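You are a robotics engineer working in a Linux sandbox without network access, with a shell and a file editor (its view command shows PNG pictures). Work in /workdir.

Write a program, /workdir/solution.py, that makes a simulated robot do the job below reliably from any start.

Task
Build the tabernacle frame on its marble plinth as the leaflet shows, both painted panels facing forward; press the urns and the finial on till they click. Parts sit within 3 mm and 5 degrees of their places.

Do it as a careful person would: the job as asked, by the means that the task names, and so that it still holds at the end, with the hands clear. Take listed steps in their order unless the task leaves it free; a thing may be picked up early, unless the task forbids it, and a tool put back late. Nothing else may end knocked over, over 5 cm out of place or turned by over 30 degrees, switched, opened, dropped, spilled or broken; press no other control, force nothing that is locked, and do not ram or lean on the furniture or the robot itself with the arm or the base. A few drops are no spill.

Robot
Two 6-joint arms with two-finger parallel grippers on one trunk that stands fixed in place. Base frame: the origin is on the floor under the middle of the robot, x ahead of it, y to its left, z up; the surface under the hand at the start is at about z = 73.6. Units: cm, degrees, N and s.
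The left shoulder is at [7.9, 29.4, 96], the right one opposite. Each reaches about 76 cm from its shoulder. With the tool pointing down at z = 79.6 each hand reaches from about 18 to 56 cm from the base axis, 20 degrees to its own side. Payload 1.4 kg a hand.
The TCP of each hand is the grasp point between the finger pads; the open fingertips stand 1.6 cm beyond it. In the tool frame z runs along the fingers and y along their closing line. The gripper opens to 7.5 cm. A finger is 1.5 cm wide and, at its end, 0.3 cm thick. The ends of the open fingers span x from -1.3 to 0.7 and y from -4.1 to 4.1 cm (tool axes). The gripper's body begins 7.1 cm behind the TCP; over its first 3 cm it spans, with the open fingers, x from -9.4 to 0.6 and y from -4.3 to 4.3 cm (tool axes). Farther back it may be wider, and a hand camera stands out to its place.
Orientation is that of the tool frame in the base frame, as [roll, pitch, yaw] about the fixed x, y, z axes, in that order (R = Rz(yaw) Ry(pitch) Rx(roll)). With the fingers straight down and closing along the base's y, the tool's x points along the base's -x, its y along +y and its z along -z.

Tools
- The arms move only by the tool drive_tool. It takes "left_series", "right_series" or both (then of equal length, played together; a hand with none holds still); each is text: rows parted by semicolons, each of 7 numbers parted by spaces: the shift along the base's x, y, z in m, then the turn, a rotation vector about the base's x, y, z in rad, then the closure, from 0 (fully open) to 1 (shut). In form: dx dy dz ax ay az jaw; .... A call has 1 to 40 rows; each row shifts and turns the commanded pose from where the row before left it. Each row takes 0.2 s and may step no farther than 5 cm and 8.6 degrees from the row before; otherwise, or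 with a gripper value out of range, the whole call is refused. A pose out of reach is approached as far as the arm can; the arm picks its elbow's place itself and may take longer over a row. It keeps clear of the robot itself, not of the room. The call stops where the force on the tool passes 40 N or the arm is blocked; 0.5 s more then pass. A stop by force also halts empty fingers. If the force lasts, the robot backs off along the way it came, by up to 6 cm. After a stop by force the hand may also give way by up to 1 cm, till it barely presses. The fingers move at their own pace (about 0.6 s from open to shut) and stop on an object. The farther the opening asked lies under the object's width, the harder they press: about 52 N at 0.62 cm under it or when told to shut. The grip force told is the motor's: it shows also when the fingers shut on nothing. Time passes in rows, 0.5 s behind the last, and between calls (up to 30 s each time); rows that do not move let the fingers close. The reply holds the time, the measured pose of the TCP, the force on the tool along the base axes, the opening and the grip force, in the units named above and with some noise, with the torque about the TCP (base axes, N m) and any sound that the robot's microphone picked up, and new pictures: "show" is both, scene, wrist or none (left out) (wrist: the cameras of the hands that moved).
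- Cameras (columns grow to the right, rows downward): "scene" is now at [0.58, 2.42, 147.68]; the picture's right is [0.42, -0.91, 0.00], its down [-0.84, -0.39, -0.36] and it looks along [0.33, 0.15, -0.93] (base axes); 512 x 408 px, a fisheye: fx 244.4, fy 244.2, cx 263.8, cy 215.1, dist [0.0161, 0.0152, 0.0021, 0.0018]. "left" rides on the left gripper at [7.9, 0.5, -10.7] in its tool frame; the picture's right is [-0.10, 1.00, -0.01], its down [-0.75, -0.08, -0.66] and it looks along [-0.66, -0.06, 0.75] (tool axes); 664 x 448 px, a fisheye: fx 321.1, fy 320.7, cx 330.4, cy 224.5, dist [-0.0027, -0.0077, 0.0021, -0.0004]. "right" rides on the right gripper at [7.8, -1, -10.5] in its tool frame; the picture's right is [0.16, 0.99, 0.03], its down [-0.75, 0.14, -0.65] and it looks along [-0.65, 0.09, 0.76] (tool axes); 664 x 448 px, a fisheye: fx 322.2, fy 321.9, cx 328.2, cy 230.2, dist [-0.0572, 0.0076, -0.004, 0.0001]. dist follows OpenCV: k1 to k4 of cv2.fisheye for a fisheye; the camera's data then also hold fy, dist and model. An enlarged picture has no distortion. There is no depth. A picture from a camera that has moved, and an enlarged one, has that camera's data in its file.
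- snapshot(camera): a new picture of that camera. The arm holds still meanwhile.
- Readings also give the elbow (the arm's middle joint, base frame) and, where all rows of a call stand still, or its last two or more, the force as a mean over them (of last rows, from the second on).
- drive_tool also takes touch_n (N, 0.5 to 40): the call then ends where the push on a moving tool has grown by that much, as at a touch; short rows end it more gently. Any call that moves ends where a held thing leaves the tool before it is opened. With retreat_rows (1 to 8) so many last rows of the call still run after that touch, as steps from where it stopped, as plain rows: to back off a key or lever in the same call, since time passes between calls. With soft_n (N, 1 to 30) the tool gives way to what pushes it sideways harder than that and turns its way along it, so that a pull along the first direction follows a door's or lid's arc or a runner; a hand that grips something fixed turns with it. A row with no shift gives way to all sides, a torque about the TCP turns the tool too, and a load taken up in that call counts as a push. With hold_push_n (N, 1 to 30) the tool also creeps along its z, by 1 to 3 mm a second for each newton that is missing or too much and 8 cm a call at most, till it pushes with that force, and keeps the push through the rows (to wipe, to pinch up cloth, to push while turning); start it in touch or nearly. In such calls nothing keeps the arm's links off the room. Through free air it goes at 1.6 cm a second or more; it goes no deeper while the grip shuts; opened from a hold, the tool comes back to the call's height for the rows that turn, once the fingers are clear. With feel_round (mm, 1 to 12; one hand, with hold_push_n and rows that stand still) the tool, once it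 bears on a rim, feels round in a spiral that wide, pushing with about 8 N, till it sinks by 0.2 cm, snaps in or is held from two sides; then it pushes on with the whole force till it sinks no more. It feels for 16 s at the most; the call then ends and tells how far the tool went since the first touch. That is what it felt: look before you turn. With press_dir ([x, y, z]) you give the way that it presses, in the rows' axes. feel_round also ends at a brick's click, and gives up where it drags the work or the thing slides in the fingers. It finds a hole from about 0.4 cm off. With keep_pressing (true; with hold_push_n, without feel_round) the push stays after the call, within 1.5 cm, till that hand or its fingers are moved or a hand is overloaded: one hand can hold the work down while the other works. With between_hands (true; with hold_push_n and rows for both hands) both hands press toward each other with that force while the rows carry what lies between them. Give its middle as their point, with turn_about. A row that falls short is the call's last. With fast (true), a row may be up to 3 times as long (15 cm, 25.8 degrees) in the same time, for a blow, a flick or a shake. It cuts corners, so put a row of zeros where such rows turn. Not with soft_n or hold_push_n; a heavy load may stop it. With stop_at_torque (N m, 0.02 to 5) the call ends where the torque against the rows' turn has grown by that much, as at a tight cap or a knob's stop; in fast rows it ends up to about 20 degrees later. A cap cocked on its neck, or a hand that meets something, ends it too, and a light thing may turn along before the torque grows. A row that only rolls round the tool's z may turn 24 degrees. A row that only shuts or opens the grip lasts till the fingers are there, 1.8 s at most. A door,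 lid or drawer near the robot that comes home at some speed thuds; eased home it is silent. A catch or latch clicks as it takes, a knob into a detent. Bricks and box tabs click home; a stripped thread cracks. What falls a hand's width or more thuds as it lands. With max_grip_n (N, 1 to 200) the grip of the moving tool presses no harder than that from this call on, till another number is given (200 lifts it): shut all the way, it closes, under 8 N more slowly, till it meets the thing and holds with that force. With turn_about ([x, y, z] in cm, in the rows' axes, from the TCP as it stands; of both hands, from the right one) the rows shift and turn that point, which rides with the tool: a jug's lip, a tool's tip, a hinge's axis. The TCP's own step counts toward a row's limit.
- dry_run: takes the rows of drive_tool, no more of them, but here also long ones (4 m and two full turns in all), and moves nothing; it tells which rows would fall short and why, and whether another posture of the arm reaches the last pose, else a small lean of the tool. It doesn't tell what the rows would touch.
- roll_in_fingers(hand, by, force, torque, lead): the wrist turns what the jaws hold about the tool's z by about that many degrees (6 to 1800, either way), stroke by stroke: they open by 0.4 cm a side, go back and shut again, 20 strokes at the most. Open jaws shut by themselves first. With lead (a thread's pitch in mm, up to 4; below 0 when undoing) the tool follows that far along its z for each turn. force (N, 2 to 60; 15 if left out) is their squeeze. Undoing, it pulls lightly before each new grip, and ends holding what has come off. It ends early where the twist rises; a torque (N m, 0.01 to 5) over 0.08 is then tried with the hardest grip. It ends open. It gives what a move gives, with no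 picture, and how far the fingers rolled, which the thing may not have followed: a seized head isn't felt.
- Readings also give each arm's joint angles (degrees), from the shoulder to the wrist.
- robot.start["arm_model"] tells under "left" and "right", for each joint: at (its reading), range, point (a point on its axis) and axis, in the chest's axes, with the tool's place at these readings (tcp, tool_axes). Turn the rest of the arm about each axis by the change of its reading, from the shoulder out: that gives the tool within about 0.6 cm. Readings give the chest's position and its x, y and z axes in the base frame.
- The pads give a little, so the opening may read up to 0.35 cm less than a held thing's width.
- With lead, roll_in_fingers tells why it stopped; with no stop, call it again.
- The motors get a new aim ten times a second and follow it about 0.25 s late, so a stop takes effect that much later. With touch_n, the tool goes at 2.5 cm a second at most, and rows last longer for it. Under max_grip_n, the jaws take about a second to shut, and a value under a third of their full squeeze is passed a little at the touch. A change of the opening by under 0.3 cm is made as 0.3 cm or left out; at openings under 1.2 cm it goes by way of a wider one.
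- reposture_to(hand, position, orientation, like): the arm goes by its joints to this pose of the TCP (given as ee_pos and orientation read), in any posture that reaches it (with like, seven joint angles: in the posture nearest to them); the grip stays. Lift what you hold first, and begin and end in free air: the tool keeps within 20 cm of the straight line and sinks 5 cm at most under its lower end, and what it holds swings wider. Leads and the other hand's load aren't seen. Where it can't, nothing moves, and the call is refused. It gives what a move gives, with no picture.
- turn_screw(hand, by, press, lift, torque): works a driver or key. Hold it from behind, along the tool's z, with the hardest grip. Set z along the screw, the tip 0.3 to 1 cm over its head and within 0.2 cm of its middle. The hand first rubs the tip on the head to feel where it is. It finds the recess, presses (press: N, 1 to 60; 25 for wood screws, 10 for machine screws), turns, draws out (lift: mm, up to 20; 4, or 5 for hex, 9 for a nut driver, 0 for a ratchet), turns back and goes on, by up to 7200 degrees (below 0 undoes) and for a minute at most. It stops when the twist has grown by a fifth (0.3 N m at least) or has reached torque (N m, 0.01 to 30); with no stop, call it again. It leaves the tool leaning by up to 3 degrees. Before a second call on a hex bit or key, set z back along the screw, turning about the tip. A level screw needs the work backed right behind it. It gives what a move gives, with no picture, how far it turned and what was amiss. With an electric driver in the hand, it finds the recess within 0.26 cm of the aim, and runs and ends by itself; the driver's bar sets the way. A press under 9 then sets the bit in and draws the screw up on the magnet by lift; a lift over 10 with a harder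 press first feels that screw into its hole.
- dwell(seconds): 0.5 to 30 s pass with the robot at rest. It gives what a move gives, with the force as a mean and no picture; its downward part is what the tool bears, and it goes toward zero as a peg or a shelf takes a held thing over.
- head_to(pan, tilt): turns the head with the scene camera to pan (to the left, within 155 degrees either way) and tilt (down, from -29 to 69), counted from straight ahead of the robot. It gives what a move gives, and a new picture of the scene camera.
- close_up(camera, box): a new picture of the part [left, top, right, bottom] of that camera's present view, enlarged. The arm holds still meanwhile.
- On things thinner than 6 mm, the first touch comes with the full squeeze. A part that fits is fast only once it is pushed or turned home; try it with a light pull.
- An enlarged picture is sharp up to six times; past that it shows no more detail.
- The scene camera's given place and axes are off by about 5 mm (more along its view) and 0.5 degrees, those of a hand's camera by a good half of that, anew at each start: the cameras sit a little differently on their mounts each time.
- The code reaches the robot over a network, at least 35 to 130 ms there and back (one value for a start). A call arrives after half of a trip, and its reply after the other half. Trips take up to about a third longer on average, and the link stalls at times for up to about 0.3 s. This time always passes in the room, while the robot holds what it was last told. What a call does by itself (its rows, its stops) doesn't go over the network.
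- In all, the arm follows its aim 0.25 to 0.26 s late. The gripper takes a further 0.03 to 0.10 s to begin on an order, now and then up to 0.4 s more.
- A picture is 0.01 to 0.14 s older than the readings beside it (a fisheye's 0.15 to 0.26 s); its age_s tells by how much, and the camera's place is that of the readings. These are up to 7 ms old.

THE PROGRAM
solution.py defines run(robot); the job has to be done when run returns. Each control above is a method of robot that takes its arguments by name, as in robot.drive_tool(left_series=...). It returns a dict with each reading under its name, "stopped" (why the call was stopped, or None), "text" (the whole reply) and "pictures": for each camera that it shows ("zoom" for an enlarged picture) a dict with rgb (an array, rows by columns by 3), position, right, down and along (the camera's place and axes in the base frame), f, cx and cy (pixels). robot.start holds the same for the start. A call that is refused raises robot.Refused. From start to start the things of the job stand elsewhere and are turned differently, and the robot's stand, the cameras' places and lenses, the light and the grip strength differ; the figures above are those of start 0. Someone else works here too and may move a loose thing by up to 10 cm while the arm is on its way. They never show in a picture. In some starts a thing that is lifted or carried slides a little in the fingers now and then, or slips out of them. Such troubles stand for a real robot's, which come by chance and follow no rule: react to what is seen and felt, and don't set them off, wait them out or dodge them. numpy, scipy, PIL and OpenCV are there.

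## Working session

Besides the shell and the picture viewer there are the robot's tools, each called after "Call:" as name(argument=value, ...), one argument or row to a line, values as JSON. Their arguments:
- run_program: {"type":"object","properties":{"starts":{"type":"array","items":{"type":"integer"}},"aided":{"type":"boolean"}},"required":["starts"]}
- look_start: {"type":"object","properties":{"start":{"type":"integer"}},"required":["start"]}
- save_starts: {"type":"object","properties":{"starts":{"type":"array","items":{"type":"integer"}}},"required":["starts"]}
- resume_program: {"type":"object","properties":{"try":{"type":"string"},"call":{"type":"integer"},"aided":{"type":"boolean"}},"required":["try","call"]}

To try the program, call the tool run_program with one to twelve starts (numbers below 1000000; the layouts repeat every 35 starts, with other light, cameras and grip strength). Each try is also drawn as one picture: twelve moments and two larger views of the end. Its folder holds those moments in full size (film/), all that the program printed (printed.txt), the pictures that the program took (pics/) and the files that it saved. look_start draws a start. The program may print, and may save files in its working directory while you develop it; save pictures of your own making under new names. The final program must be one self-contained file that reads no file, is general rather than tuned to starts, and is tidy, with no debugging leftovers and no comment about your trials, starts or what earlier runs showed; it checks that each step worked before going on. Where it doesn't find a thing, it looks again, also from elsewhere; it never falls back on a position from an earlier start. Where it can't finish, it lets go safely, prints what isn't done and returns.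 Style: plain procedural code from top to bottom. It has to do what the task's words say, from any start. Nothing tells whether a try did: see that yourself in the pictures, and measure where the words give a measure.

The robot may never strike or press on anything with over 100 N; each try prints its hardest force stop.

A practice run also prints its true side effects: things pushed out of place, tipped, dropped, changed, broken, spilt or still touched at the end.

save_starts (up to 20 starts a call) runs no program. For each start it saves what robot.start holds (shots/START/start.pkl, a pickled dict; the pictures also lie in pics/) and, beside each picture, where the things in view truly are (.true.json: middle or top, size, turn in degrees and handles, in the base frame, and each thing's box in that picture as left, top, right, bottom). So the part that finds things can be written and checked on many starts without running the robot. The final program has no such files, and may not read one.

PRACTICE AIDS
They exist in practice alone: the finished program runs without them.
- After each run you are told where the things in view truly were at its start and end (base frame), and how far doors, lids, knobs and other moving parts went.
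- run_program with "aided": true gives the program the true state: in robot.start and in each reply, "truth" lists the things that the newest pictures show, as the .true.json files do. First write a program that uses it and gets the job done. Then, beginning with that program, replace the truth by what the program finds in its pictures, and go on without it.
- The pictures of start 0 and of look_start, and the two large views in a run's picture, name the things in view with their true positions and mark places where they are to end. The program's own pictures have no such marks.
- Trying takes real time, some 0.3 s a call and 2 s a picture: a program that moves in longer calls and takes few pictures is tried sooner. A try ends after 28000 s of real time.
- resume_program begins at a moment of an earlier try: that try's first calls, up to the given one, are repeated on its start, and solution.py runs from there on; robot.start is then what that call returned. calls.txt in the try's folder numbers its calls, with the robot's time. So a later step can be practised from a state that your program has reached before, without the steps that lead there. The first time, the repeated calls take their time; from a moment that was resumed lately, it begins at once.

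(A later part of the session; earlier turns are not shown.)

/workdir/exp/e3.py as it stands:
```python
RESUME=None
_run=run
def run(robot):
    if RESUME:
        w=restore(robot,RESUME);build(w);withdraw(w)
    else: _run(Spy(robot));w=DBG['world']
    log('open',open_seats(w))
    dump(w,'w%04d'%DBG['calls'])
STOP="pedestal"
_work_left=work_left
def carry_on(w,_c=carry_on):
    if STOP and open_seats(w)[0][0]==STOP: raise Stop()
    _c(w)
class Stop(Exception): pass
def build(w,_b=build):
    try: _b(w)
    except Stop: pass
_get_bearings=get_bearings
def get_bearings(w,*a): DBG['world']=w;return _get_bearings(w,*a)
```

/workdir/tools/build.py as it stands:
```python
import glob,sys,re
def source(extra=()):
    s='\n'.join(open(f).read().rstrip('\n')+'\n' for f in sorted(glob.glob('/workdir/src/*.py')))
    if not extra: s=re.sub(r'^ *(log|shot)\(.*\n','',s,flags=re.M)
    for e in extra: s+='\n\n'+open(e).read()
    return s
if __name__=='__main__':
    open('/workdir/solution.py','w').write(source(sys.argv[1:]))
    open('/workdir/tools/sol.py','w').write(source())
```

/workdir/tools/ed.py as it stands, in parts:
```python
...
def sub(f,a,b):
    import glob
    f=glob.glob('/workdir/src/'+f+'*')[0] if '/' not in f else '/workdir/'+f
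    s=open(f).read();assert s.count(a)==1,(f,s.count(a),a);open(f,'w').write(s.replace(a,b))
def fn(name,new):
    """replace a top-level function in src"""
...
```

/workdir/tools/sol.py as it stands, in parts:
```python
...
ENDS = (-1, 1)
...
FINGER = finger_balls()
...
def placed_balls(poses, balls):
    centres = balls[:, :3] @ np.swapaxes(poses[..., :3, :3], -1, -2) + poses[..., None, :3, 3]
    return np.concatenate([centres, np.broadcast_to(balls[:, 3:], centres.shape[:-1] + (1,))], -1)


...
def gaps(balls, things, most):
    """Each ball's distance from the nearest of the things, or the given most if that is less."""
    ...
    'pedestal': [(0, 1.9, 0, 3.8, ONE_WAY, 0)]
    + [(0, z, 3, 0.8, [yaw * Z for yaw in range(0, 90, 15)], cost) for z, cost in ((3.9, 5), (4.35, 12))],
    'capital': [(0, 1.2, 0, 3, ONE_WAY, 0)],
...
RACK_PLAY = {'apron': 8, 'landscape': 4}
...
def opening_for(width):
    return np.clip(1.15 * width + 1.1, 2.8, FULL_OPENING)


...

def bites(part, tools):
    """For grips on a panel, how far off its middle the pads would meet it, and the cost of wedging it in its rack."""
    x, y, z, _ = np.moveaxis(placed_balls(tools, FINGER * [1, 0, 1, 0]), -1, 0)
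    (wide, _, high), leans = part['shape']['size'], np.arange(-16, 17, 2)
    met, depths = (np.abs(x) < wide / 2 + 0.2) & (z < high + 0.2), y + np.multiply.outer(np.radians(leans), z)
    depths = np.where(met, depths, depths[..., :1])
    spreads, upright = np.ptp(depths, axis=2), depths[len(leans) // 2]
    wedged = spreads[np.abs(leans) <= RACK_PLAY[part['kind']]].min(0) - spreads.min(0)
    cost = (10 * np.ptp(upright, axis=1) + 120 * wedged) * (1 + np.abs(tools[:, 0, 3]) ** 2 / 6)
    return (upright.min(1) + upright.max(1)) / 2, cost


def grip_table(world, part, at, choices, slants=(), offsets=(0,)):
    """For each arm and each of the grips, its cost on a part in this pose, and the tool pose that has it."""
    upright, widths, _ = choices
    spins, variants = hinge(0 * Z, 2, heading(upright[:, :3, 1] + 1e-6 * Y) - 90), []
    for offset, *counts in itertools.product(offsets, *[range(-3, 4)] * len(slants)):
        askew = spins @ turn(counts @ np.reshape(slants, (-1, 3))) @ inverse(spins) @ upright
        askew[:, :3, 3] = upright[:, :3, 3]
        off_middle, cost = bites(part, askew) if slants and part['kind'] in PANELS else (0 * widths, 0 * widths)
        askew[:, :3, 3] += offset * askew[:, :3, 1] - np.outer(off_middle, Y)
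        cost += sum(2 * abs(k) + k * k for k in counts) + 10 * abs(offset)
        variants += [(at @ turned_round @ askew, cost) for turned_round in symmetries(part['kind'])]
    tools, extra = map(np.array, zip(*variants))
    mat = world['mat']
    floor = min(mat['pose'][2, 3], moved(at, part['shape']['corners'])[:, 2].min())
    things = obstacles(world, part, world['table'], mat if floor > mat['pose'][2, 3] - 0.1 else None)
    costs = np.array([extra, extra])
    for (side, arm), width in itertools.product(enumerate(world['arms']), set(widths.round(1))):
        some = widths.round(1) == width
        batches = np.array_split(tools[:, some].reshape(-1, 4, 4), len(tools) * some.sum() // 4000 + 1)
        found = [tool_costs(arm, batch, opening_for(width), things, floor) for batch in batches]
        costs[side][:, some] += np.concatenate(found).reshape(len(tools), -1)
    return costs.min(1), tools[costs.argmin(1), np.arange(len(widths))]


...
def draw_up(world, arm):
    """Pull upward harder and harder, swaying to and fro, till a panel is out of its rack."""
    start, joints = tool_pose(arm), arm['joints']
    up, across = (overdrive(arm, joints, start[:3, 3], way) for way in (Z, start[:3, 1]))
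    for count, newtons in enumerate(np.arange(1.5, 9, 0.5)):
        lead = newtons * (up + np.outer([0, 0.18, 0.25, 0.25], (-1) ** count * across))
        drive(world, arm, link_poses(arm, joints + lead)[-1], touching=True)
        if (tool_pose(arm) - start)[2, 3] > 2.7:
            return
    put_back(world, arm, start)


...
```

```bash
cd /workdir && cat src/82_stock.py && cat src/25_kit.py && cat tools/panelplan.py && cat tools/ed.py
```

```text
# ---------------------------------------------------------------- keeping track of the parts

CLOSE_FIT = (0.3, 0.2, 0.15, 0.1, 0.06, 0.04)
ROUGH_LEVEL = 74.5


def frame_parts(world):
    return [part for part in world['parts'] if 'seat' in part]


def the_plinth(world):
    """The plinth, with its front taken to be the long side that is nearer to the robot."""
    for plinth in loose_parts(world, 'plinth'):
        plinth['seat'] = ('plinth', 0, 0, 0)
        if plinth['pose'][:3, 1] @ world['rearward'] < 0:
            plinth['pose'] = plinth['pose'] @ turn(180 * Z)
        world['rearward'] = plinth['pose'][:3, 1]
    return next(part for part in world['parts'] if part['kind'] == 'plinth')


def seat_pose(world, seat):
    return the_plinth(world)['pose'] @ shift(world['scale'] * (seat[1] * X + seat[2] * Z))


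def see_frame(world, view, things, spreads=CLOSE_FIT[2:]):
    """Refit what is built so far as one; tells whether the view bears it out."""
    frame = frame_parts(world)
    free = freedom(frame, middle_of(the_plinth(world)), [spreads[0], spreads[0], 0.001], [0.01, 0.01, 4 * spreads[0]])
    fit([view], frame, things, [free], spreads)
    matched, shown = agreement([view], frame, things)
    return matched > 0.5 or shown < 100


def still_there(world, view, part):
    """Refit a loose part, widely only where that fits clearly better; tells whether the view bears it out."""
    before, tried = part['pose'], []
    for doubt, handicap in ((0.2, 0), (1, 0.1)):
        part['pose'] = before
        fit([view], [part], blockers(world), [resting_freedom(world, part, doubt)], CLOSE_FIT)
        matched, shown = agreement([view], [part], blockers(world))
        tried.append((matched - handicap, shown, part['pose']))
    matched, shown, part['pose'] = best(tried)
    if likeness(world, [view], part, without(blockers(world), part)) > 0.4 or (matched > 0.75 and shown > 15):
        return True
    part['pose'] = before
    return False


def forget(world, part):
    world['parts'], world['ghosts'] = without(world['parts'], part), world['ghosts'] + [part]


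def forget_gone(world, view, parts):
    """Forget those of the parts that a view shows not to be there, but keep clear of their places for a while."""
    for part in sorted(parts, key=lambda part: length(middle_of(part) - eye_of(view))):
        matched, shown = agreement([view], [part], blockers(world))
        if shown > 25 and matched < 0.55 and not still_there(world, view, part):
            forget(world, part)


def follow_mat(world, view):
    """Should the mat have slid, move all that is on it along."""
    mat, things = world['mat'], blockers(world)
    trial = dict(mat)
    fit([view], [trial], without(things, mat), [freedom([trial], mat['pose'][:3, 3], [3, 3, 0.001], [0.001, 0.001, 4])],
        np.geomspace(2.5, 0.05, 14))
    if agreement([view], [trial], without(things, mat))[0] > agreement([view], [mat], without(things, mat))[0] + 0.1:
        move_along(world['parts'] + [mat, world['racks'], world['easel']], trial['pose'] @ inverse(mat['pose']))


def take_stock(world):
    """With the arms out of the way, forget the parts that are not where they were, and find them anew."""
    for arm in world['arms']:
        park(world, arm)
    view = survey(world, world['mat']['pose'][2, 3])
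    follow_mat(world, view)
    frame = sorted(frame_parts(world), key=lambda part: part['seat'][2])
    if frame and not see_frame(world, view, blockers(world), CLOSE_FIT):
        for reach, yaws in ((12, range(-90, 90, 4)), (2, range(-4, 5))):
            slide_into_line(view, frame, without(blockers(world), *frame), reach, yaws)
        see_frame(world, view, blockers(world), CLOSE_FIT)
    forget_gone(world, view, world['parts'])
    world['parts'], world['ghosts'] = loose_parts(world) if 'plinth' in missing_kinds(world) else world['parts'], []
    find_parts(world, view)
    search(world, view)


def search(world, view):
    """Look with the hands for missing parts, first where the scene camera cannot see."""
    spots = moved(world['mat']['pose'], world['scale'] * np.mgrid[-52:53:2, -26:17:2, 1:2].reshape(3, -1).T)
    spots = spots[gaps(table(spots, 0), world['parts'] + world['fixtures'], 2) > 1]
    wanted = np.ones(len(spots))
    wanted[visible(view, spots, blockers(world))] = 0.02
    for _ in range(6):
        if not missing_kinds(world):
            break
        together = cdist(spots, spots) < 7
        group = np.flatnonzero(together[(together @ wanted).argmax()])
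        group = group[wanted[group] > wanted[group].max() / 2]

        def slant(joints, eyes):
            return angle(eyes - spots[group].mean(0), Z) / 20 + world['chance'].uniform(0, 1, len(eyes))

        options = [(*viewpoint(world, arm, spots[group], (24, 32), slant, 3), arm) for arm in world['arms']]
        _, joints, arm = min(options, key=lambda option: option[0])
        wanted[group] *= 0.5
        if joints is not None:
            park(world, other_arm(world, arm))
            travel(world, arm, joints)
            view = look(world, arm)
            find_parts(world, view)
            wanted[visible(view, spots, blockers(world))] *= 0.3


def painted_side(world, view, panel):
    """Above 0 where a view bears out which side of a panel is painted, below 0 where it shows the reverse."""
    paint_maps(world, view)
    votes = 0
    for sense in (1, -1):
        trial = dict(panel, pose=panel['pose'] @ turn(90 * (1 - sense) * Z))
        points, paints = seen_skin(view, trial, blockers(world))
        yellowness = sample(view['tones'], project(view, points[paints != GOLD]))[:, 2] - view['camera']['grey'][1]
        votes += sense * np.clip((0.12 - yellowness) / 0.2, -1, 1).sum()
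    return votes


def check_face(world, panel):
    """Look at a panel's face to be sure which side is painted."""
    spot = moved(panel['pose'], 0.85 * panel['shape']['size'][2] * Z)
    points = spot + np.outer((-3, 0, 3), panel['pose'][:3, 0])

    def slant(joints, eyes):
        return world['chance'].uniform(0, 1, len(eyes)) + 8 * (1 - np.abs(unit(eyes - spot) @ panel['pose'][:3, 1]))

    options = [(*viewpoint(world, arm, points, (22, 30), slant, 3, [panel]), arm) for arm in world['arms']]
    _, joints, arm = min(options, key=lambda option: option[0])
    if joints is not None:
        park(world, other_arm(world, arm))
        travel(world, arm, joints)
        view = look(world, arm)
        votes = painted_side(world, view, panel)
        panel['pose'] = panel['pose'] @ turn(180 * (votes < 0) * Z)
        panel['faced'] = abs(votes) > 15 and still_there(world, view, panel)
    if not panel.get('faced'):
        raise Setback('the painted side of the %s is not clear' % panel['kind'])


def get_bearings(world, pan):
    """With the arms raised, find the mat and the parts, and learn the arms' errors."""
    robot = world['robot']
    picture = robot.head_to(pan=pan, tilt=62)['pictures']['scene']
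    world['parts'], world['scene'] = [], {'pose': camera_pose(picture), 'grey': np.zeros(2, np.float32)}
    world['overview'] = make_view(picture, world['scene'])
    view = survey(world, ROUGH_LEVEL)
    if not find_mat(world, view, ROUGH_LEVEL):
        raise Setback('the mat is not in sight')
    find_parts(world, view)
    for arm in world['arms']:
        arm['sightings'] = []
        locate_hand(world, arm, robot.start['pictures'][arm['name']])
        try:
            learn_arm(world, arm)
        finally:
            park(world, arm)
    learn_scale(world)
    eye = world['arms'][0]['mount'][:3, 3]
    world['grips'] = {kind: grips(kind, world['shapes'][kind], world['scale'], eye) for kind in PINCHES}

# ---------------------------------------------------------------- the kit
# Nominal sizes. Each part's origin is the middle of its foot, x runs along the frame, -y is the front.

ENDS = (-1, 1)
SPAN, URN_SPAN, TENON_SPAN, HOLE = 7.5, 8.3, 3.4, 0.44


def peg(foot, top, x=0.0):
    return turned([(0.4, foot), (0.4, top - 0.265), (0.245, top)], PLAIN, x)


def painting(wide, forward, foot, top, paint):
    corners = [(-wide / 2, -forward, foot), (wide / 2, -forward, foot), (wide / 2, -forward, top), (-wide / 2, -forward, top)]
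    return piece(patches=marking(corners, -Y, paint)['patches'])


def kit_pieces():
    gable = [(6.4, 0), (6.4, 0.7), (1.05, 3.6), (-1.05, 3.6), (-6.4, 0.7), (-6.4, 0)]
    field = [(4.72, 0.63), (0.3, 2.95), (-0.3, 2.95), (-4.72, 0.63)]
    return {
        'plinth': [block(22, 7.5, 0, 2, MARBLE, 0.05), marking(rectangle(10.94, 0.87, 2), Z)]
        + [block(1.25, 1.25, 2, 3.2, PLAIN, 0.12, end * SPAN) for end in ENDS],
        'landscape': [block(10.6, 1, 0, 13.1, GOLD, 0.05), painting(9.6, 0.5, 2.5, 12.6, PLAIN),
                      painting(8.6, 0.5, 10.2, 12.2, SKY)],
        'sill': [block(20.6, 5.2, 0, 1.2, GOLD, 0.1), marking(rectangle(10.84, 1.19, 1.2), Z)]
        + [bore(HOLE, 1.2, end * SPAN) for end in ENDS] + [bore(HOLE, 0, end * SPAN, -1) for end in ENDS],
        'cornice': [block(21.4, 5.6, 0, 1, GOLD, 0.1)]
        + [block(0.8, 0.8, 1, 1.8, PLAIN, 0.12, end * TENON_SPAN) for end in ENDS]
        + [bore(HOLE, 1, end * URN_SPAN) for end in ENDS] + [bore(HOLE, 0, end * URN_SPAN, -1) for end in ENDS],
        'frieze': [block(19, 3.8, 0, 2.2, BLUE, 0.1)] + [peg(2.2, 4.1, end * URN_SPAN) for end in ENDS]
        + [bore(HOLE, 0, end * SPAN, -1) for end in ENDS] + [painting(19, end * 1.9, 0, 2.2, PLAIN) for end in ENDS],
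        'pediment': [prism([(x, 1.2, z) for x, z in gable], -2.4 * Y, GOLD, 0.08), peg(3.6, 4.5)]
        + [marking([(x, end * 1.21, z) for x, z in field], end * Y, BLUE) for end in ENDS],
        'apron': [block(10.8, 0.8, 0, 3.55, GOLD, 0.05), painting(10.4, 0.4, 0.2, 3.35, BLUE)],
        'column': [turned([(1.06, 0), (0.92, 9.2)], RED), peg(9.2, 11.7), bore(HOLE, 0, up=-1)],
        'pedestal': [block(3.8, 3.8, 0, 3, BLUE, 0.1), peg(3, 5)]
        + [marking([1.91 * n + 1.5 * Z + 1.15 * v for v in (Z, np.cross(Z, n), -Z, np.cross(n, Z))], n, GOLD)
           for n in compass(4)],
        'capital': [turned([(1.03, 0), (1.03, 0.82)], GOLD), block(3, 3, 0.82, 1.6, GOLD, 0.08),
                    bore(HOLE, 1.6), bore(HOLE, 0, up=-1)],
        'base': [turned([(1.52, 0), (1.52, 0.77), (1.3, 0.91), (1.42, 1.23), (1.28, 1.6)], GOLD), peg(1.6, 2.5),
                 bore(HOLE, 0, up=-1)],
        'urn': [turned([(1.04, 0), (1.04, 0.91), (0.85, 1.2), (1.19, 1.9), (1.19, 2.58), (0.69, 2.89), (0.27, 3.5)],
                       GOLD), bore(0.4, 0, up=-1)],
        'finial': [turned([(0.91, 0), (0.91, 0.97), (1, 1.4), (0.86, 2.09), (0.19, 2.97)], RED), bore(0.4, 0, up=-1)],
    }


# How many there are of each kind, and in how many turns about z it looks the same (0: round).
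COUNT = dict(plinth=1, landscape=1, sill=1, cornice=1, frieze=1, pediment=1, apron=1,
             column=2, pedestal=2, capital=2, base=2, urn=2, finial=1)
FOLDS = dict(plinth=2, landscape=1, sill=2, cornice=2, frieze=2, pediment=2, apron=1,
             column=0, pedestal=4, capital=4, base=0, urn=0, finial=0)

# The turns from upright in which each kind can rest, the likeliest first.
RESTS = dict(plinth=[0 * X], landscape=[0 * X, 90 * X, -90 * X], sill=[0 * X, 180 * X, 90 * X],
             cornice=[0 * X, 90 * X, 162 * X], frieze=[0 * X, 90 * X], pediment=[0 * X, 90 * X],
             apron=[0 * X, 90 * X, -90 * X], column=[0 * X, 91 * Y], pedestal=[0 * X, 90 * Y],
             capital=[0 * X, 180 * Y, 90 * Y], base=[0 * X, 92 * Y, 139 * Y], urn=[86 * Y, 0 * X],
             finial=[86 * Y, 0 * X])

MAT_SIZE, MAT_THICKNESS, MAT_BORDER = np.array([105.7, 53.7]), 0.83, 0.5


def mat_pieces():
    racks = [block(1.31, 0.74, 0, high, PLAIN, 0, x + i * span, y + j * gap)
             for x, y, span, gap, high in ((0, 3.03, 4, 0.84, 1), (32.95, 3.52, 3.8, 0.93, 1.6))
             for i in ENDS for j in ENDS]
    studs = [block(0.6, 0.6, 0, 0.65, PLAIN, 0.15, x, -4.73) for x in (27.47, 34.45)]
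    border = marking(rectangle(*MAT_SIZE - 2 * MAT_BORDER, 0), Z)
    return [block(*MAT_SIZE, -MAT_THICKNESS, 0, PLAIN), border], racks + studs


def bulk(*boxes):
    """A shape that only hides and collides, from boxes given by their ranges in x, y and z."""
    return shape([piece([np.array(list(itertools.product(*box)), float) for box in boxes])])


def furnish(world):
    """Build the shapes at the world's scale, and put the fixtures where the mat is."""
    scale, mat, at = world['scale'], world['mat'], world['mat']['pose']
    world['shapes'] = {kind: shape(pieces, scale) for kind, pieces in kit_pieces().items()}
    for part in world['parts']:
        part['shape'] = world['shapes'][part['kind']]
    mat['shape'], racks = (shape(pieces, scale) for pieces in mat_pieces())
    mat['shape']['edges'] = mat['shape']['edges'][::7]
    world['racks'] = {'shape': racks, 'pose': at}
    wedge = [(x, y, z) for x in (-21.1, 21.1) for y, z in ((-0.2, 0), (16.5, 0), (14.8, 26.6), (16.5, 26.6))]
    world['easel'] = {'shape': shape([piece([np.array(wedge)])]), 'pose': at @ shift(7.2 * scale * Y)}
    crossbar = {'shape': bulk(((-10, 17), (-43, 43), (78, 86.3))), 'pose': np.eye(4)}
    world['fixtures'] = [world['racks'], world['easel'], crossbar]
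    world['table'] = {'shape': bulk(((-150, 150), (-45, 90), (-20, -MAT_THICKNESS * scale))), 'pose': at}
    left, rear, right = -MAT_SIZE[0] * scale / 2 - 10, MAT_SIZE[1] * scale / 2 + 4, world['wall'] * scale
    beyond = [((right, 150), (-120, 60), (-20, 150)), ((-100, 100), (rear, 90), (-20, 150)),
              ((-150, left), (0, 60), (-20, 40)), ((-150, left), (-45, 0), (-20, 4))]
    mast = {'shape': bulk(((-14, 0), (-6, 6), (80, 160)), ((-14, 7), (-9, 9), (138, 160))), 'pose': np.eye(4)}
    world['room'] = [world['table'], mast] + [{'shape': bulk(box), 'pose': at} for box in beyond]


def rescale(world, ratio):
    """Grow the world about the scene camera, which sees no difference."""
    eye = world['scene']['pose'][:3, 3]
    for item in world['parts'] + [world['mat']] + [seen for arm in world['arms'] for seen in arm['sightings']]:
        item['pose'] = shift((ratio - 1) * (item['pose'][:3, 3] - eye)) @ item['pose']
    world['scale'] *= ratio
    furnish(world)


def blockers(world):
    return world['parts'] + world['fixtures'] + [world['mat']]


def beyond_mat(world, points):
    """How far outside the mat's ends and its long sides the points lie."""
    return np.abs(moved(inverse(world['mat']['pose']), points)[..., :2]) - MAT_SIZE * world['scale'] / 2


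def settled(world, form, axes, place):
    """The pose of a shape let down with its middle over a place, till it touches the mat or the table."""
    at = pose(axes, place - axes @ form['middle'])
    points = moved(at, np.vstack([form['corners'], form['skin'][:, :3]]))
    floor = world['mat']['pose'][2, 3] - MAT_THICKNESS * world['scale'] * (beyond_mat(world, points).max(1) > 0)
    return shift((floor - points[:, 2]).max() * Z) @ at
from tplan import *
import re
for d in sorted(glob.glob('/workdir/runs/04[123]_start*')):
  s=d.split('/')[-1]
  for kind in PANELS:
    n=[l[:4] for l in open(d+'/log.txt') if 'dump '+kind in l]
    if not n or int(s.split('start')[1])%35 not in ((27,31) if kind=='landscape' else (3,6,15,20,23,26)): continue
    w=with_grips(load_world('%s/w%04d'%(s,int(n[0]))));w['failures']=[]
    if not loose_parts(w,kind): continue
    try: mv=plan_step(w,[x for x in open_seats(w) if x[0]==kind][0])
    except Setback as e: print(s,e);continue
    p=mv['part'];t=inverse(p['pose'])@mv['tool'];y=t[:3,1];b=bites(p,t[None])
    print(s,p['kind'],mv['arm']['name'],mv['final'],'c%.0f l%.0f y%.0f s%.0f'%(mv['cost'],np.degrees(np.arcsin(abs(y[2]))),np.degrees(np.arcsin(abs(y[0]))),angle(t[:3,2],-Z)),t[:3,3].round(1),'w%.0f'%b[1][0],joints_for(mv['arm'],mv['tool'])[1].round())
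import re
def sub(f,a,b):
    import glob
    f=glob.glob('/workdir/src/'+f+'*')[0] if '/' not in f else '/workdir/'+f
    s=open(f).read();assert s.count(a)==1,(f,s.count(a),a);open(f,'w').write(s.replace(a,b))
def fn(name,new):
    """replace a top-level function in src"""
    import glob
    for f in glob.glob('/workdir/src/*.py'):
        s=open(f).read();m=re.search(r'^def %s\(.*?(?=\n\n\n|\Z)'%name,s,re.S|re.M)
        if m:
            t=s[:m.start()]+new.strip('\n')+s[m.end():] if new.strip() else s[:m.start()]+s[m.end():].lstrip('\n')
            open(f,'w').write(t.rstrip('\n')+'\n');return
    raise KeyError(name)
```

```bash
cd /workdir/tools && python panelplan.py > /tmp/pp_before.txt 2>&1; cat > e.py <<'EOF'
from ed import *
fn('bites','''
def bites(part, tools):
    """For grips on a panel, how far off its middle the pads would meet it, and the cost of holding it askew."""
    x, y, z, _ = np.moveaxis(placed_balls(tools, FINGER * [1, 0, 1, 0]), -1, 0)
    (wide, _, high), leans = part['shape']['size'], np.arange(-16, 17, 2)
    met, depths = (np.abs(x) < wide / 2 + 0.2) & (z < high + 0.2), y + np.multiply.outer(np.radians(leans), z)
    depths = np.where(met, depths, depths[..., :1])
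    spreads, upright = np.ptp(depths, axis=2), depths[len(leans) // 2]
    wedged = spreads[np.abs(leans) <= RACK_PLAY[part['kind']]].min(0) - spreads.min(0)
    cost = (60 * spreads.min(0) + 100 * wedged) * (1 + np.abs(tools[:, 0, 3]) ** 2 / 6)
    return (upright.min(1) + upright.max(1)) / 2, cost


def straddles(form, tools, widths):
    """Whether the open fingers pass a shape on both sides."""
    apart = []
    for side in ENDS:
        balls = placed_balls(tools, FINGER * [1, side, 1, 1])
        balls[..., :3] += side * opening_for(widths)[:, None, None] / 2 * tools[:, None, :3, 1]
        apart.append(gaps(balls, [{'shape': form, 'pose': np.eye(4)}], 0.1).min(1))
    return np.minimum(*apart) > 0.05
''')
sub('80',"""        cost += sum(2 * abs(k) + k * k for k in counts) + 10 * abs(offset)
""","""        cost += sum(2 * abs(k) + k * k for k in counts) + 10 * abs(offset)
        if any(counts):
            cost[~straddles(part['shape'], askew, widths)] = np.inf
""")
sub('80',"((3.9, 5), (4.35, 12))","((3.9, 5), (4.35, 12), (4.72, 14))")
sub('85',"""        lead = newtons * (up + np.outer([0, 0.18, 0.25, 0.25], (-1) ** count * across))
""","""        lead = newtons * up + max(newtons - 3.5, 0) * np.outer([0, 0.22, 0.3, 0.3], (-1) ** count * across)
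""")
sub('85',"for way in (Z, start[:3, 1]))","for way in (Z, start[:3, 1] * [1, 1, 0]))")
EOF
python e.py && cd .. && python tools/build.py exp/dbg.py exp/e3.py && cd tools && time python panelplan.py > /tmp/pp_after.txt 2>&1; paste -d'\n' /tmp/pp_before.txt /tmp/pp_after.txt | cut -c1-120
```

```text
041_start101 landscape right True c9 l0 y0 s30 [-0.   0.  11.5] w0 20.0
041_start101 landscape right True c9 l0 y0 s30 [-0.   0.  11.5] w0 20.0
041_start73 apron left False c32 l4 y2 s50 [1.  0.1 3.2] w2 14.0
041_start73 apron left False c31 l9 y0 s51 [0.5 0.  2.9] w2 22.0
041_start76 apron left False c29 l9 y0 s22 [0.2 0.1 3.1] w4 17.0
041_start76 apron left False c28 l9 y0 s22 [0.2 0.1 3.1] w3 17.0
041_start85 apron left False c56 l13 y2 s33 [0.6 0.2 3.5] w19 17.0
041_start85 apron left False c52 l14 y0 s33 [0.6 0.2 3.5] w15 11.0
041_start90 apron left False c58 l9 y4 s51 [1.  0.1 3.1] w9 9.0
041_start90 apron left False c57 l13 y2 s33 [0.6 0.2 3.4] w17 12.0
041_start93 apron left False c60 l9 y6 s51 [1.  0.1 3.2] w11 13.0
041_start93 apron left False c58 l14 y0 s51 [1.  0.1 3.2] w16 12.0
041_start96 apron left True c15 l4 y0 s11 [0.1 0.  3.1] w1 19.0
041_start96 apron left True c14 l4 y0 s11 [0.1 0.  3.1] w1 19.0
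041_start97 landscape left True c53 l0 y0 s80 [-4.8 -0.  11.2] w0 8.0
041_start97 landscape left True c53 l0 y0 s80 [-4.8 -0.  11.2] w0 8.0
042_start120 apron left False c51 l9 y4 s46 [0.5 0.1 2.9] w8 13.0
042_start120 apron left False c50 l14 y0 s33 [0.6 0.2 3.5] w15 14.0
042_start41 apron left False c29 l9 y0 s22 [0.2 0.1 3.1] w4 18.0
042_start41 apron left False c28 l9 y0 s22 [0.2 0.1 3.1] w3 18.0
042_start55 apron left False c53 l9 y4 s51 [1.  0.1 3.1] w9 12.0
042_start55 apron left False c55 l13 y2 s33 [0.6 0.2 3.4] w17 15.0
042_start58 apron left False c64 l13 y2 s52 [1.  0.2 3.2] w21 14.0
042_start58 apron left False c61 l13 y2 s52 [1.  0.2 3.2] w18 14.0
042_start73 apron left False c33 l9 y0 s51 [0.5 0.  2.9] w4 21.0
042_start73 apron left False c31 l9 y0 s51 [0.5 0.  2.9] w2 21.0
042_start85 apron left False c56 l13 y2 s33 [0.6 0.2 3.5] w19 17.0
042_start85 apron left False c52 l14 y0 s33 [0.6 0.2 3.5] w15 11.0
042_start90 apron left False c59 l9 y6 s51 [1.  0.1 3.1] w11 16.0
042_start90 apron left False c57 l13 y2 s33 [0.6 0.2 3.4] w17 11.0
042_start93 apron left False c64 l13 y2 s52 [1.  0.2 3.2] w21 15.0
042_start93 apron left False c61 l13 y2 s52 [1.  0.2 3.2] w18 15.0
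043_start120 apron left False c52 l9 y4 s46 [0.5 0.1 2.9] w8 12.0
043_start120 apron left False c50 l14 y0 s33 [0.6 0.2 3.5] w15 13.0
043_start125 apron left False c53 l9 y4 s51 [1.  0.1 3.1] w9 12.0
043_start125 apron left False c55 l13 y2 s33 [0.6 0.2 3.4] w17 14.0
043_start58 apron left False c59 l9 y6 s51 [1.  0.1 3.2] w11 13.0
043_start58 apron left False c57 l14 y0 s51 [1.  0.1 3.2] w16 12.0
043_start61 apron left True c15 l5 y0 s11 [0.1 0.  3.1] w1 19.0
043_start61 apron left True c14 l5 y0 s11 [0.1 0.  3.1] w1 19.0
043_start62 landscape left True c63 l3 y6 s70 [-4.7 -0.5 11.5] w12 15.0
043_start62 landscape right False c89 l9 y6 s51 [ 0.5 -0.4 11.5] w30 19.0
043_start85 apron left False c54 l9 y4 s46 [0.5 0.1 2.9] w8 12.0
043_start85 apron left False c51 l14 y0 s33 [0.6 0.2 3.5] w15 12.0
043_start93 apron left False c61 l9 y6 s51 [1.  0.1 3.2] w11 11.0
043_start93 apron left False c60 l14 y0 s51 [1.  0.1 3.2] w16 10.0
real	0m49.668s
user	0m54.346s
sys	0m0.188s
```

```bash
cd /workdir && cat tools/why.py tools/tplan.py && grep -n "dump\|==\|>>" runs/043_start62/log.txt | head -60; grep -n "dump\|==\|>>" runs/041_start97/log.txt | head -40
```

```text
# why.py RUN/wNNNN kind : pick/goal table summary + crop
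from dev import *
for a in sys.argv[1:]:
    path,kind=a.split(':')
    w=with_grips(load_world(path));w.setdefault('failures',[])
    seat=[s for s in open_seats(w) if s[0]==kind][0]
    for p in loose_parts(w,kind):
        c,t=pick_table(w,p);print(path,kind,middle_of(p),'axis',p['pose'][:3,2],'beyond',beyond_mat(w,middle_of(p)),'pick',np.isfinite(c).sum(1),c.min(1))
        g=shift(SLIDE.get(kind,0)*Z)@seat_pose(w,seat)
        c2,t2=grip_table(w,p,g,w['grips'][kind]);print('  goal',g[:3,3],np.isfinite(c2).sum(1),c2.min(1),'both',(c+c2).min(1))
        print('  near',[(o['kind'],'seat' in o,middle_of(o).round(1)) for o in w['parts'] if o is not p and gaps(table(middle_of(p),0),[o],9)[0]<8])
from dev import *
W=pickle.load(open('/workdir/v/worlds.pkl','rb'))
def prep(s):
    w=W[s];furnish(w);pad(w);w['grips']={k:grips(k,w['shapes'][k],w['scale'],np.array([7.9,0,-10.6])) for k in PINCHES}
    w.update(ghosts=[],failures=[],rearward=X,chance=np.random.default_rng(0))
    return w,the_plinth(w)
if __name__=='__main__':
  for s in map(int,sys.argv[1:]):
    w,pl=prep(s);t0=time.time()
    line=f"{s:2d}:"
    for seat in open_seats(w):
        kind=seat[0];at=seat_pose(w,seat);goal=shift(SLIDE.get(kind,0)*Z)@at
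        c=loose_parts(w,kind);line+=' '
        p=c[0] if c else dict(kind=kind,shape=w['shapes'][kind],pose=at)
        if not c: line+='-'
        else:
          for _ in range(6):
            try: mv=plan_rescue(w) or plan_step(w,seat)
            except Setback: line+=f"{kind}-{'PICK' if not np.isfinite(pick_table(w,p)[0]).any() else 'LINK'}";break
            sl=length(turn_between(mv['tool'],max(mv['part']['pose']@symmetries(mv['part']['kind'])@mv['grip'],key=lambda t:np.trace(t[:3,:3].T@mv['tool'][:3,:3]))))
            line+=f"{'' if mv['part']['kind']==kind else '('+mv['part']['kind'][:4]+')'}{mv['arm']['name'][0]}{'p' if mv['width']<.81 and mv['part']['kind']!='apron' else ''}{'/'*round(sl/12)}"+(f"{mv['cost']-6:.0f}" if mv['final'] else '+')
            mv['part']['pose']=mv['place']
            if mv['final']: p=mv['part'];break
        if not c: w['parts'].append(p)
        p['pose']=at;p['seat']=seat
    print(line,'%.0fs'%(time.time()-t0),flush=True)
36:  51  124s dump apron
40:  54  134s == apron 17 left False w0.8 tilt 20 20
65:  78  180s dump apron
66:  78  180s == apron 8 left True w0.8 tilt 0 0
104: 108  233s dump pedestal
105: 108  234s == pedestal 8 left True w3.6 tilt 0 0
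153: 143  305s dump pedestal
155: 144  308s == pedestal 16 right True w0.8 tilt 40 40
192: 174  370s dump sill
194: 175  373s == sill 7 left True w4.9 tilt 0 0
239: 209  443s dump base
240: 209  444s == base 13 left True w2.9 tilt 16 20
277: 237  501s dump base
278: 237  502s == base 13 left True w2.9 tilt 2 20
315: 264  556s dump column
316: 264  557s == column 9 left True w1.8 tilt 40 40
358: 293  610s dump column
360: 294  614s == column 9 right True w1.8 tilt 30 30
402: 326  670s dump landscape
406: 329  683s == landscape 51 left True w0.9 tilt 70 70
424: 345  714s >> Setback: the left hand is held up
433: 360  742s dump landscape
437: 363  750s >> Setback: the painted side of the landscape is not clear
446: 378  780s dump landscape
450: 381  788s >> Setback: the painted side of the landscape is not clear
459: 396  813s dump landscape
462: 398  818s >> Setback: the painted side of the landscape is not clear
487: 425  881s dump landscape
488: 425  881s >> Setback: the landscape is not in sight
494: 437  898s dump landscape
497: 440  906s >> Setback: the painted side of the landscape is not clear
506: 455  931s dump landscape
510: 458  939s >> Setback: the painted side of the landscape is not clear
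535: 484  992s dump landscape
536: 484  992s >> Setback: the landscape is not in sight
545: 499 1015s dump landscape
549: 502 1022s >> Setback: the painted side of the landscape is not clear
558: 517 1045s dump landscape
562: 520 1052s >> Setback: the painted side of the landscape is not clear
571: 535 1079s dump landscape
575: 538 1086s >> Setback: the painted side of the landscape is not clear
577: 539 1088s >> Not done: the landscape is not in place; the capital is not in place; the capital is not in place; the frieze is not in place; the cornice is not in place; the pediment is not in place; the finial is not in place; the urn is not in place; the urn is not in place
36:  53  170s dump apron
39:  55  177s == apron 8 left True w0.8 tilt 10 10
82:  90  235s dump pedestal
83:  90  236s == pedestal 8 left True w3.6 tilt 0 0
122: 120  297s dump pedestal
124: 121  300s == pedestal 16 right True w0.8 tilt 40 40
128: 123  305s dump pedestal
129: 123  306s == pedestal 14 right True w0.8 tilt 30 30
133: 125  310s dump pedestal
134: 125  310s == pedestal 14 right True w0.8 tilt 30 30
171: 155  359s dump sill
173: 156  362s == sill 7 left True w4.9 tilt 0 0
211: 186  414s dump base
212: 186  414s == base 13 left True w2.9 tilt 16 20
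250: 214  470s dump base
251: 214  470s == base 13 left True w2.9 tilt 2 20
292: 242  523s dump column
293: 242  523s == column 9 left True w1.8 tilt 40 40
340: 273  585s dump column
342: 274  588s == column 8 right True w1.8 tilt 30 30
378: 302  632s dump landscape
382: 305  645s == landscape 32 left True w0.9 tilt 70 70
410: 326  684s >> Setback: the grip on the landscape no longer suits its seat
429: 351  723s dump landscape
430: 351  723s == landscape 15 left True w0.9 tilt 50 50
488: 395  826s dump capital
489: 395  826s == capital 8 left True w2.8 tilt 10 10
530: 424  889s dump capital
532: 425  891s == capital 14 right True w2.8 tilt 40 40
576: 454  956s dump frieze
578: 455  959s == frieze 9 left True w3.6 tilt 20 20
619: 487 1039s dump cornice
620: 487 1039s == cornice 9 left True w5.3 tilt 20 20
665: 523 1135s dump pediment
666: 523 1135s == pediment 19 left True w2.3 tilt 40 40
704: 555 1218s dump finial
706: 556 1220s == finial 12 right True w1.9 tilt 28 58
772: 594 1328s dump press finial
789: 607 1381s dump urn
791: 608 1384s == urn 21 right False w2.2 tilt 46 40
```

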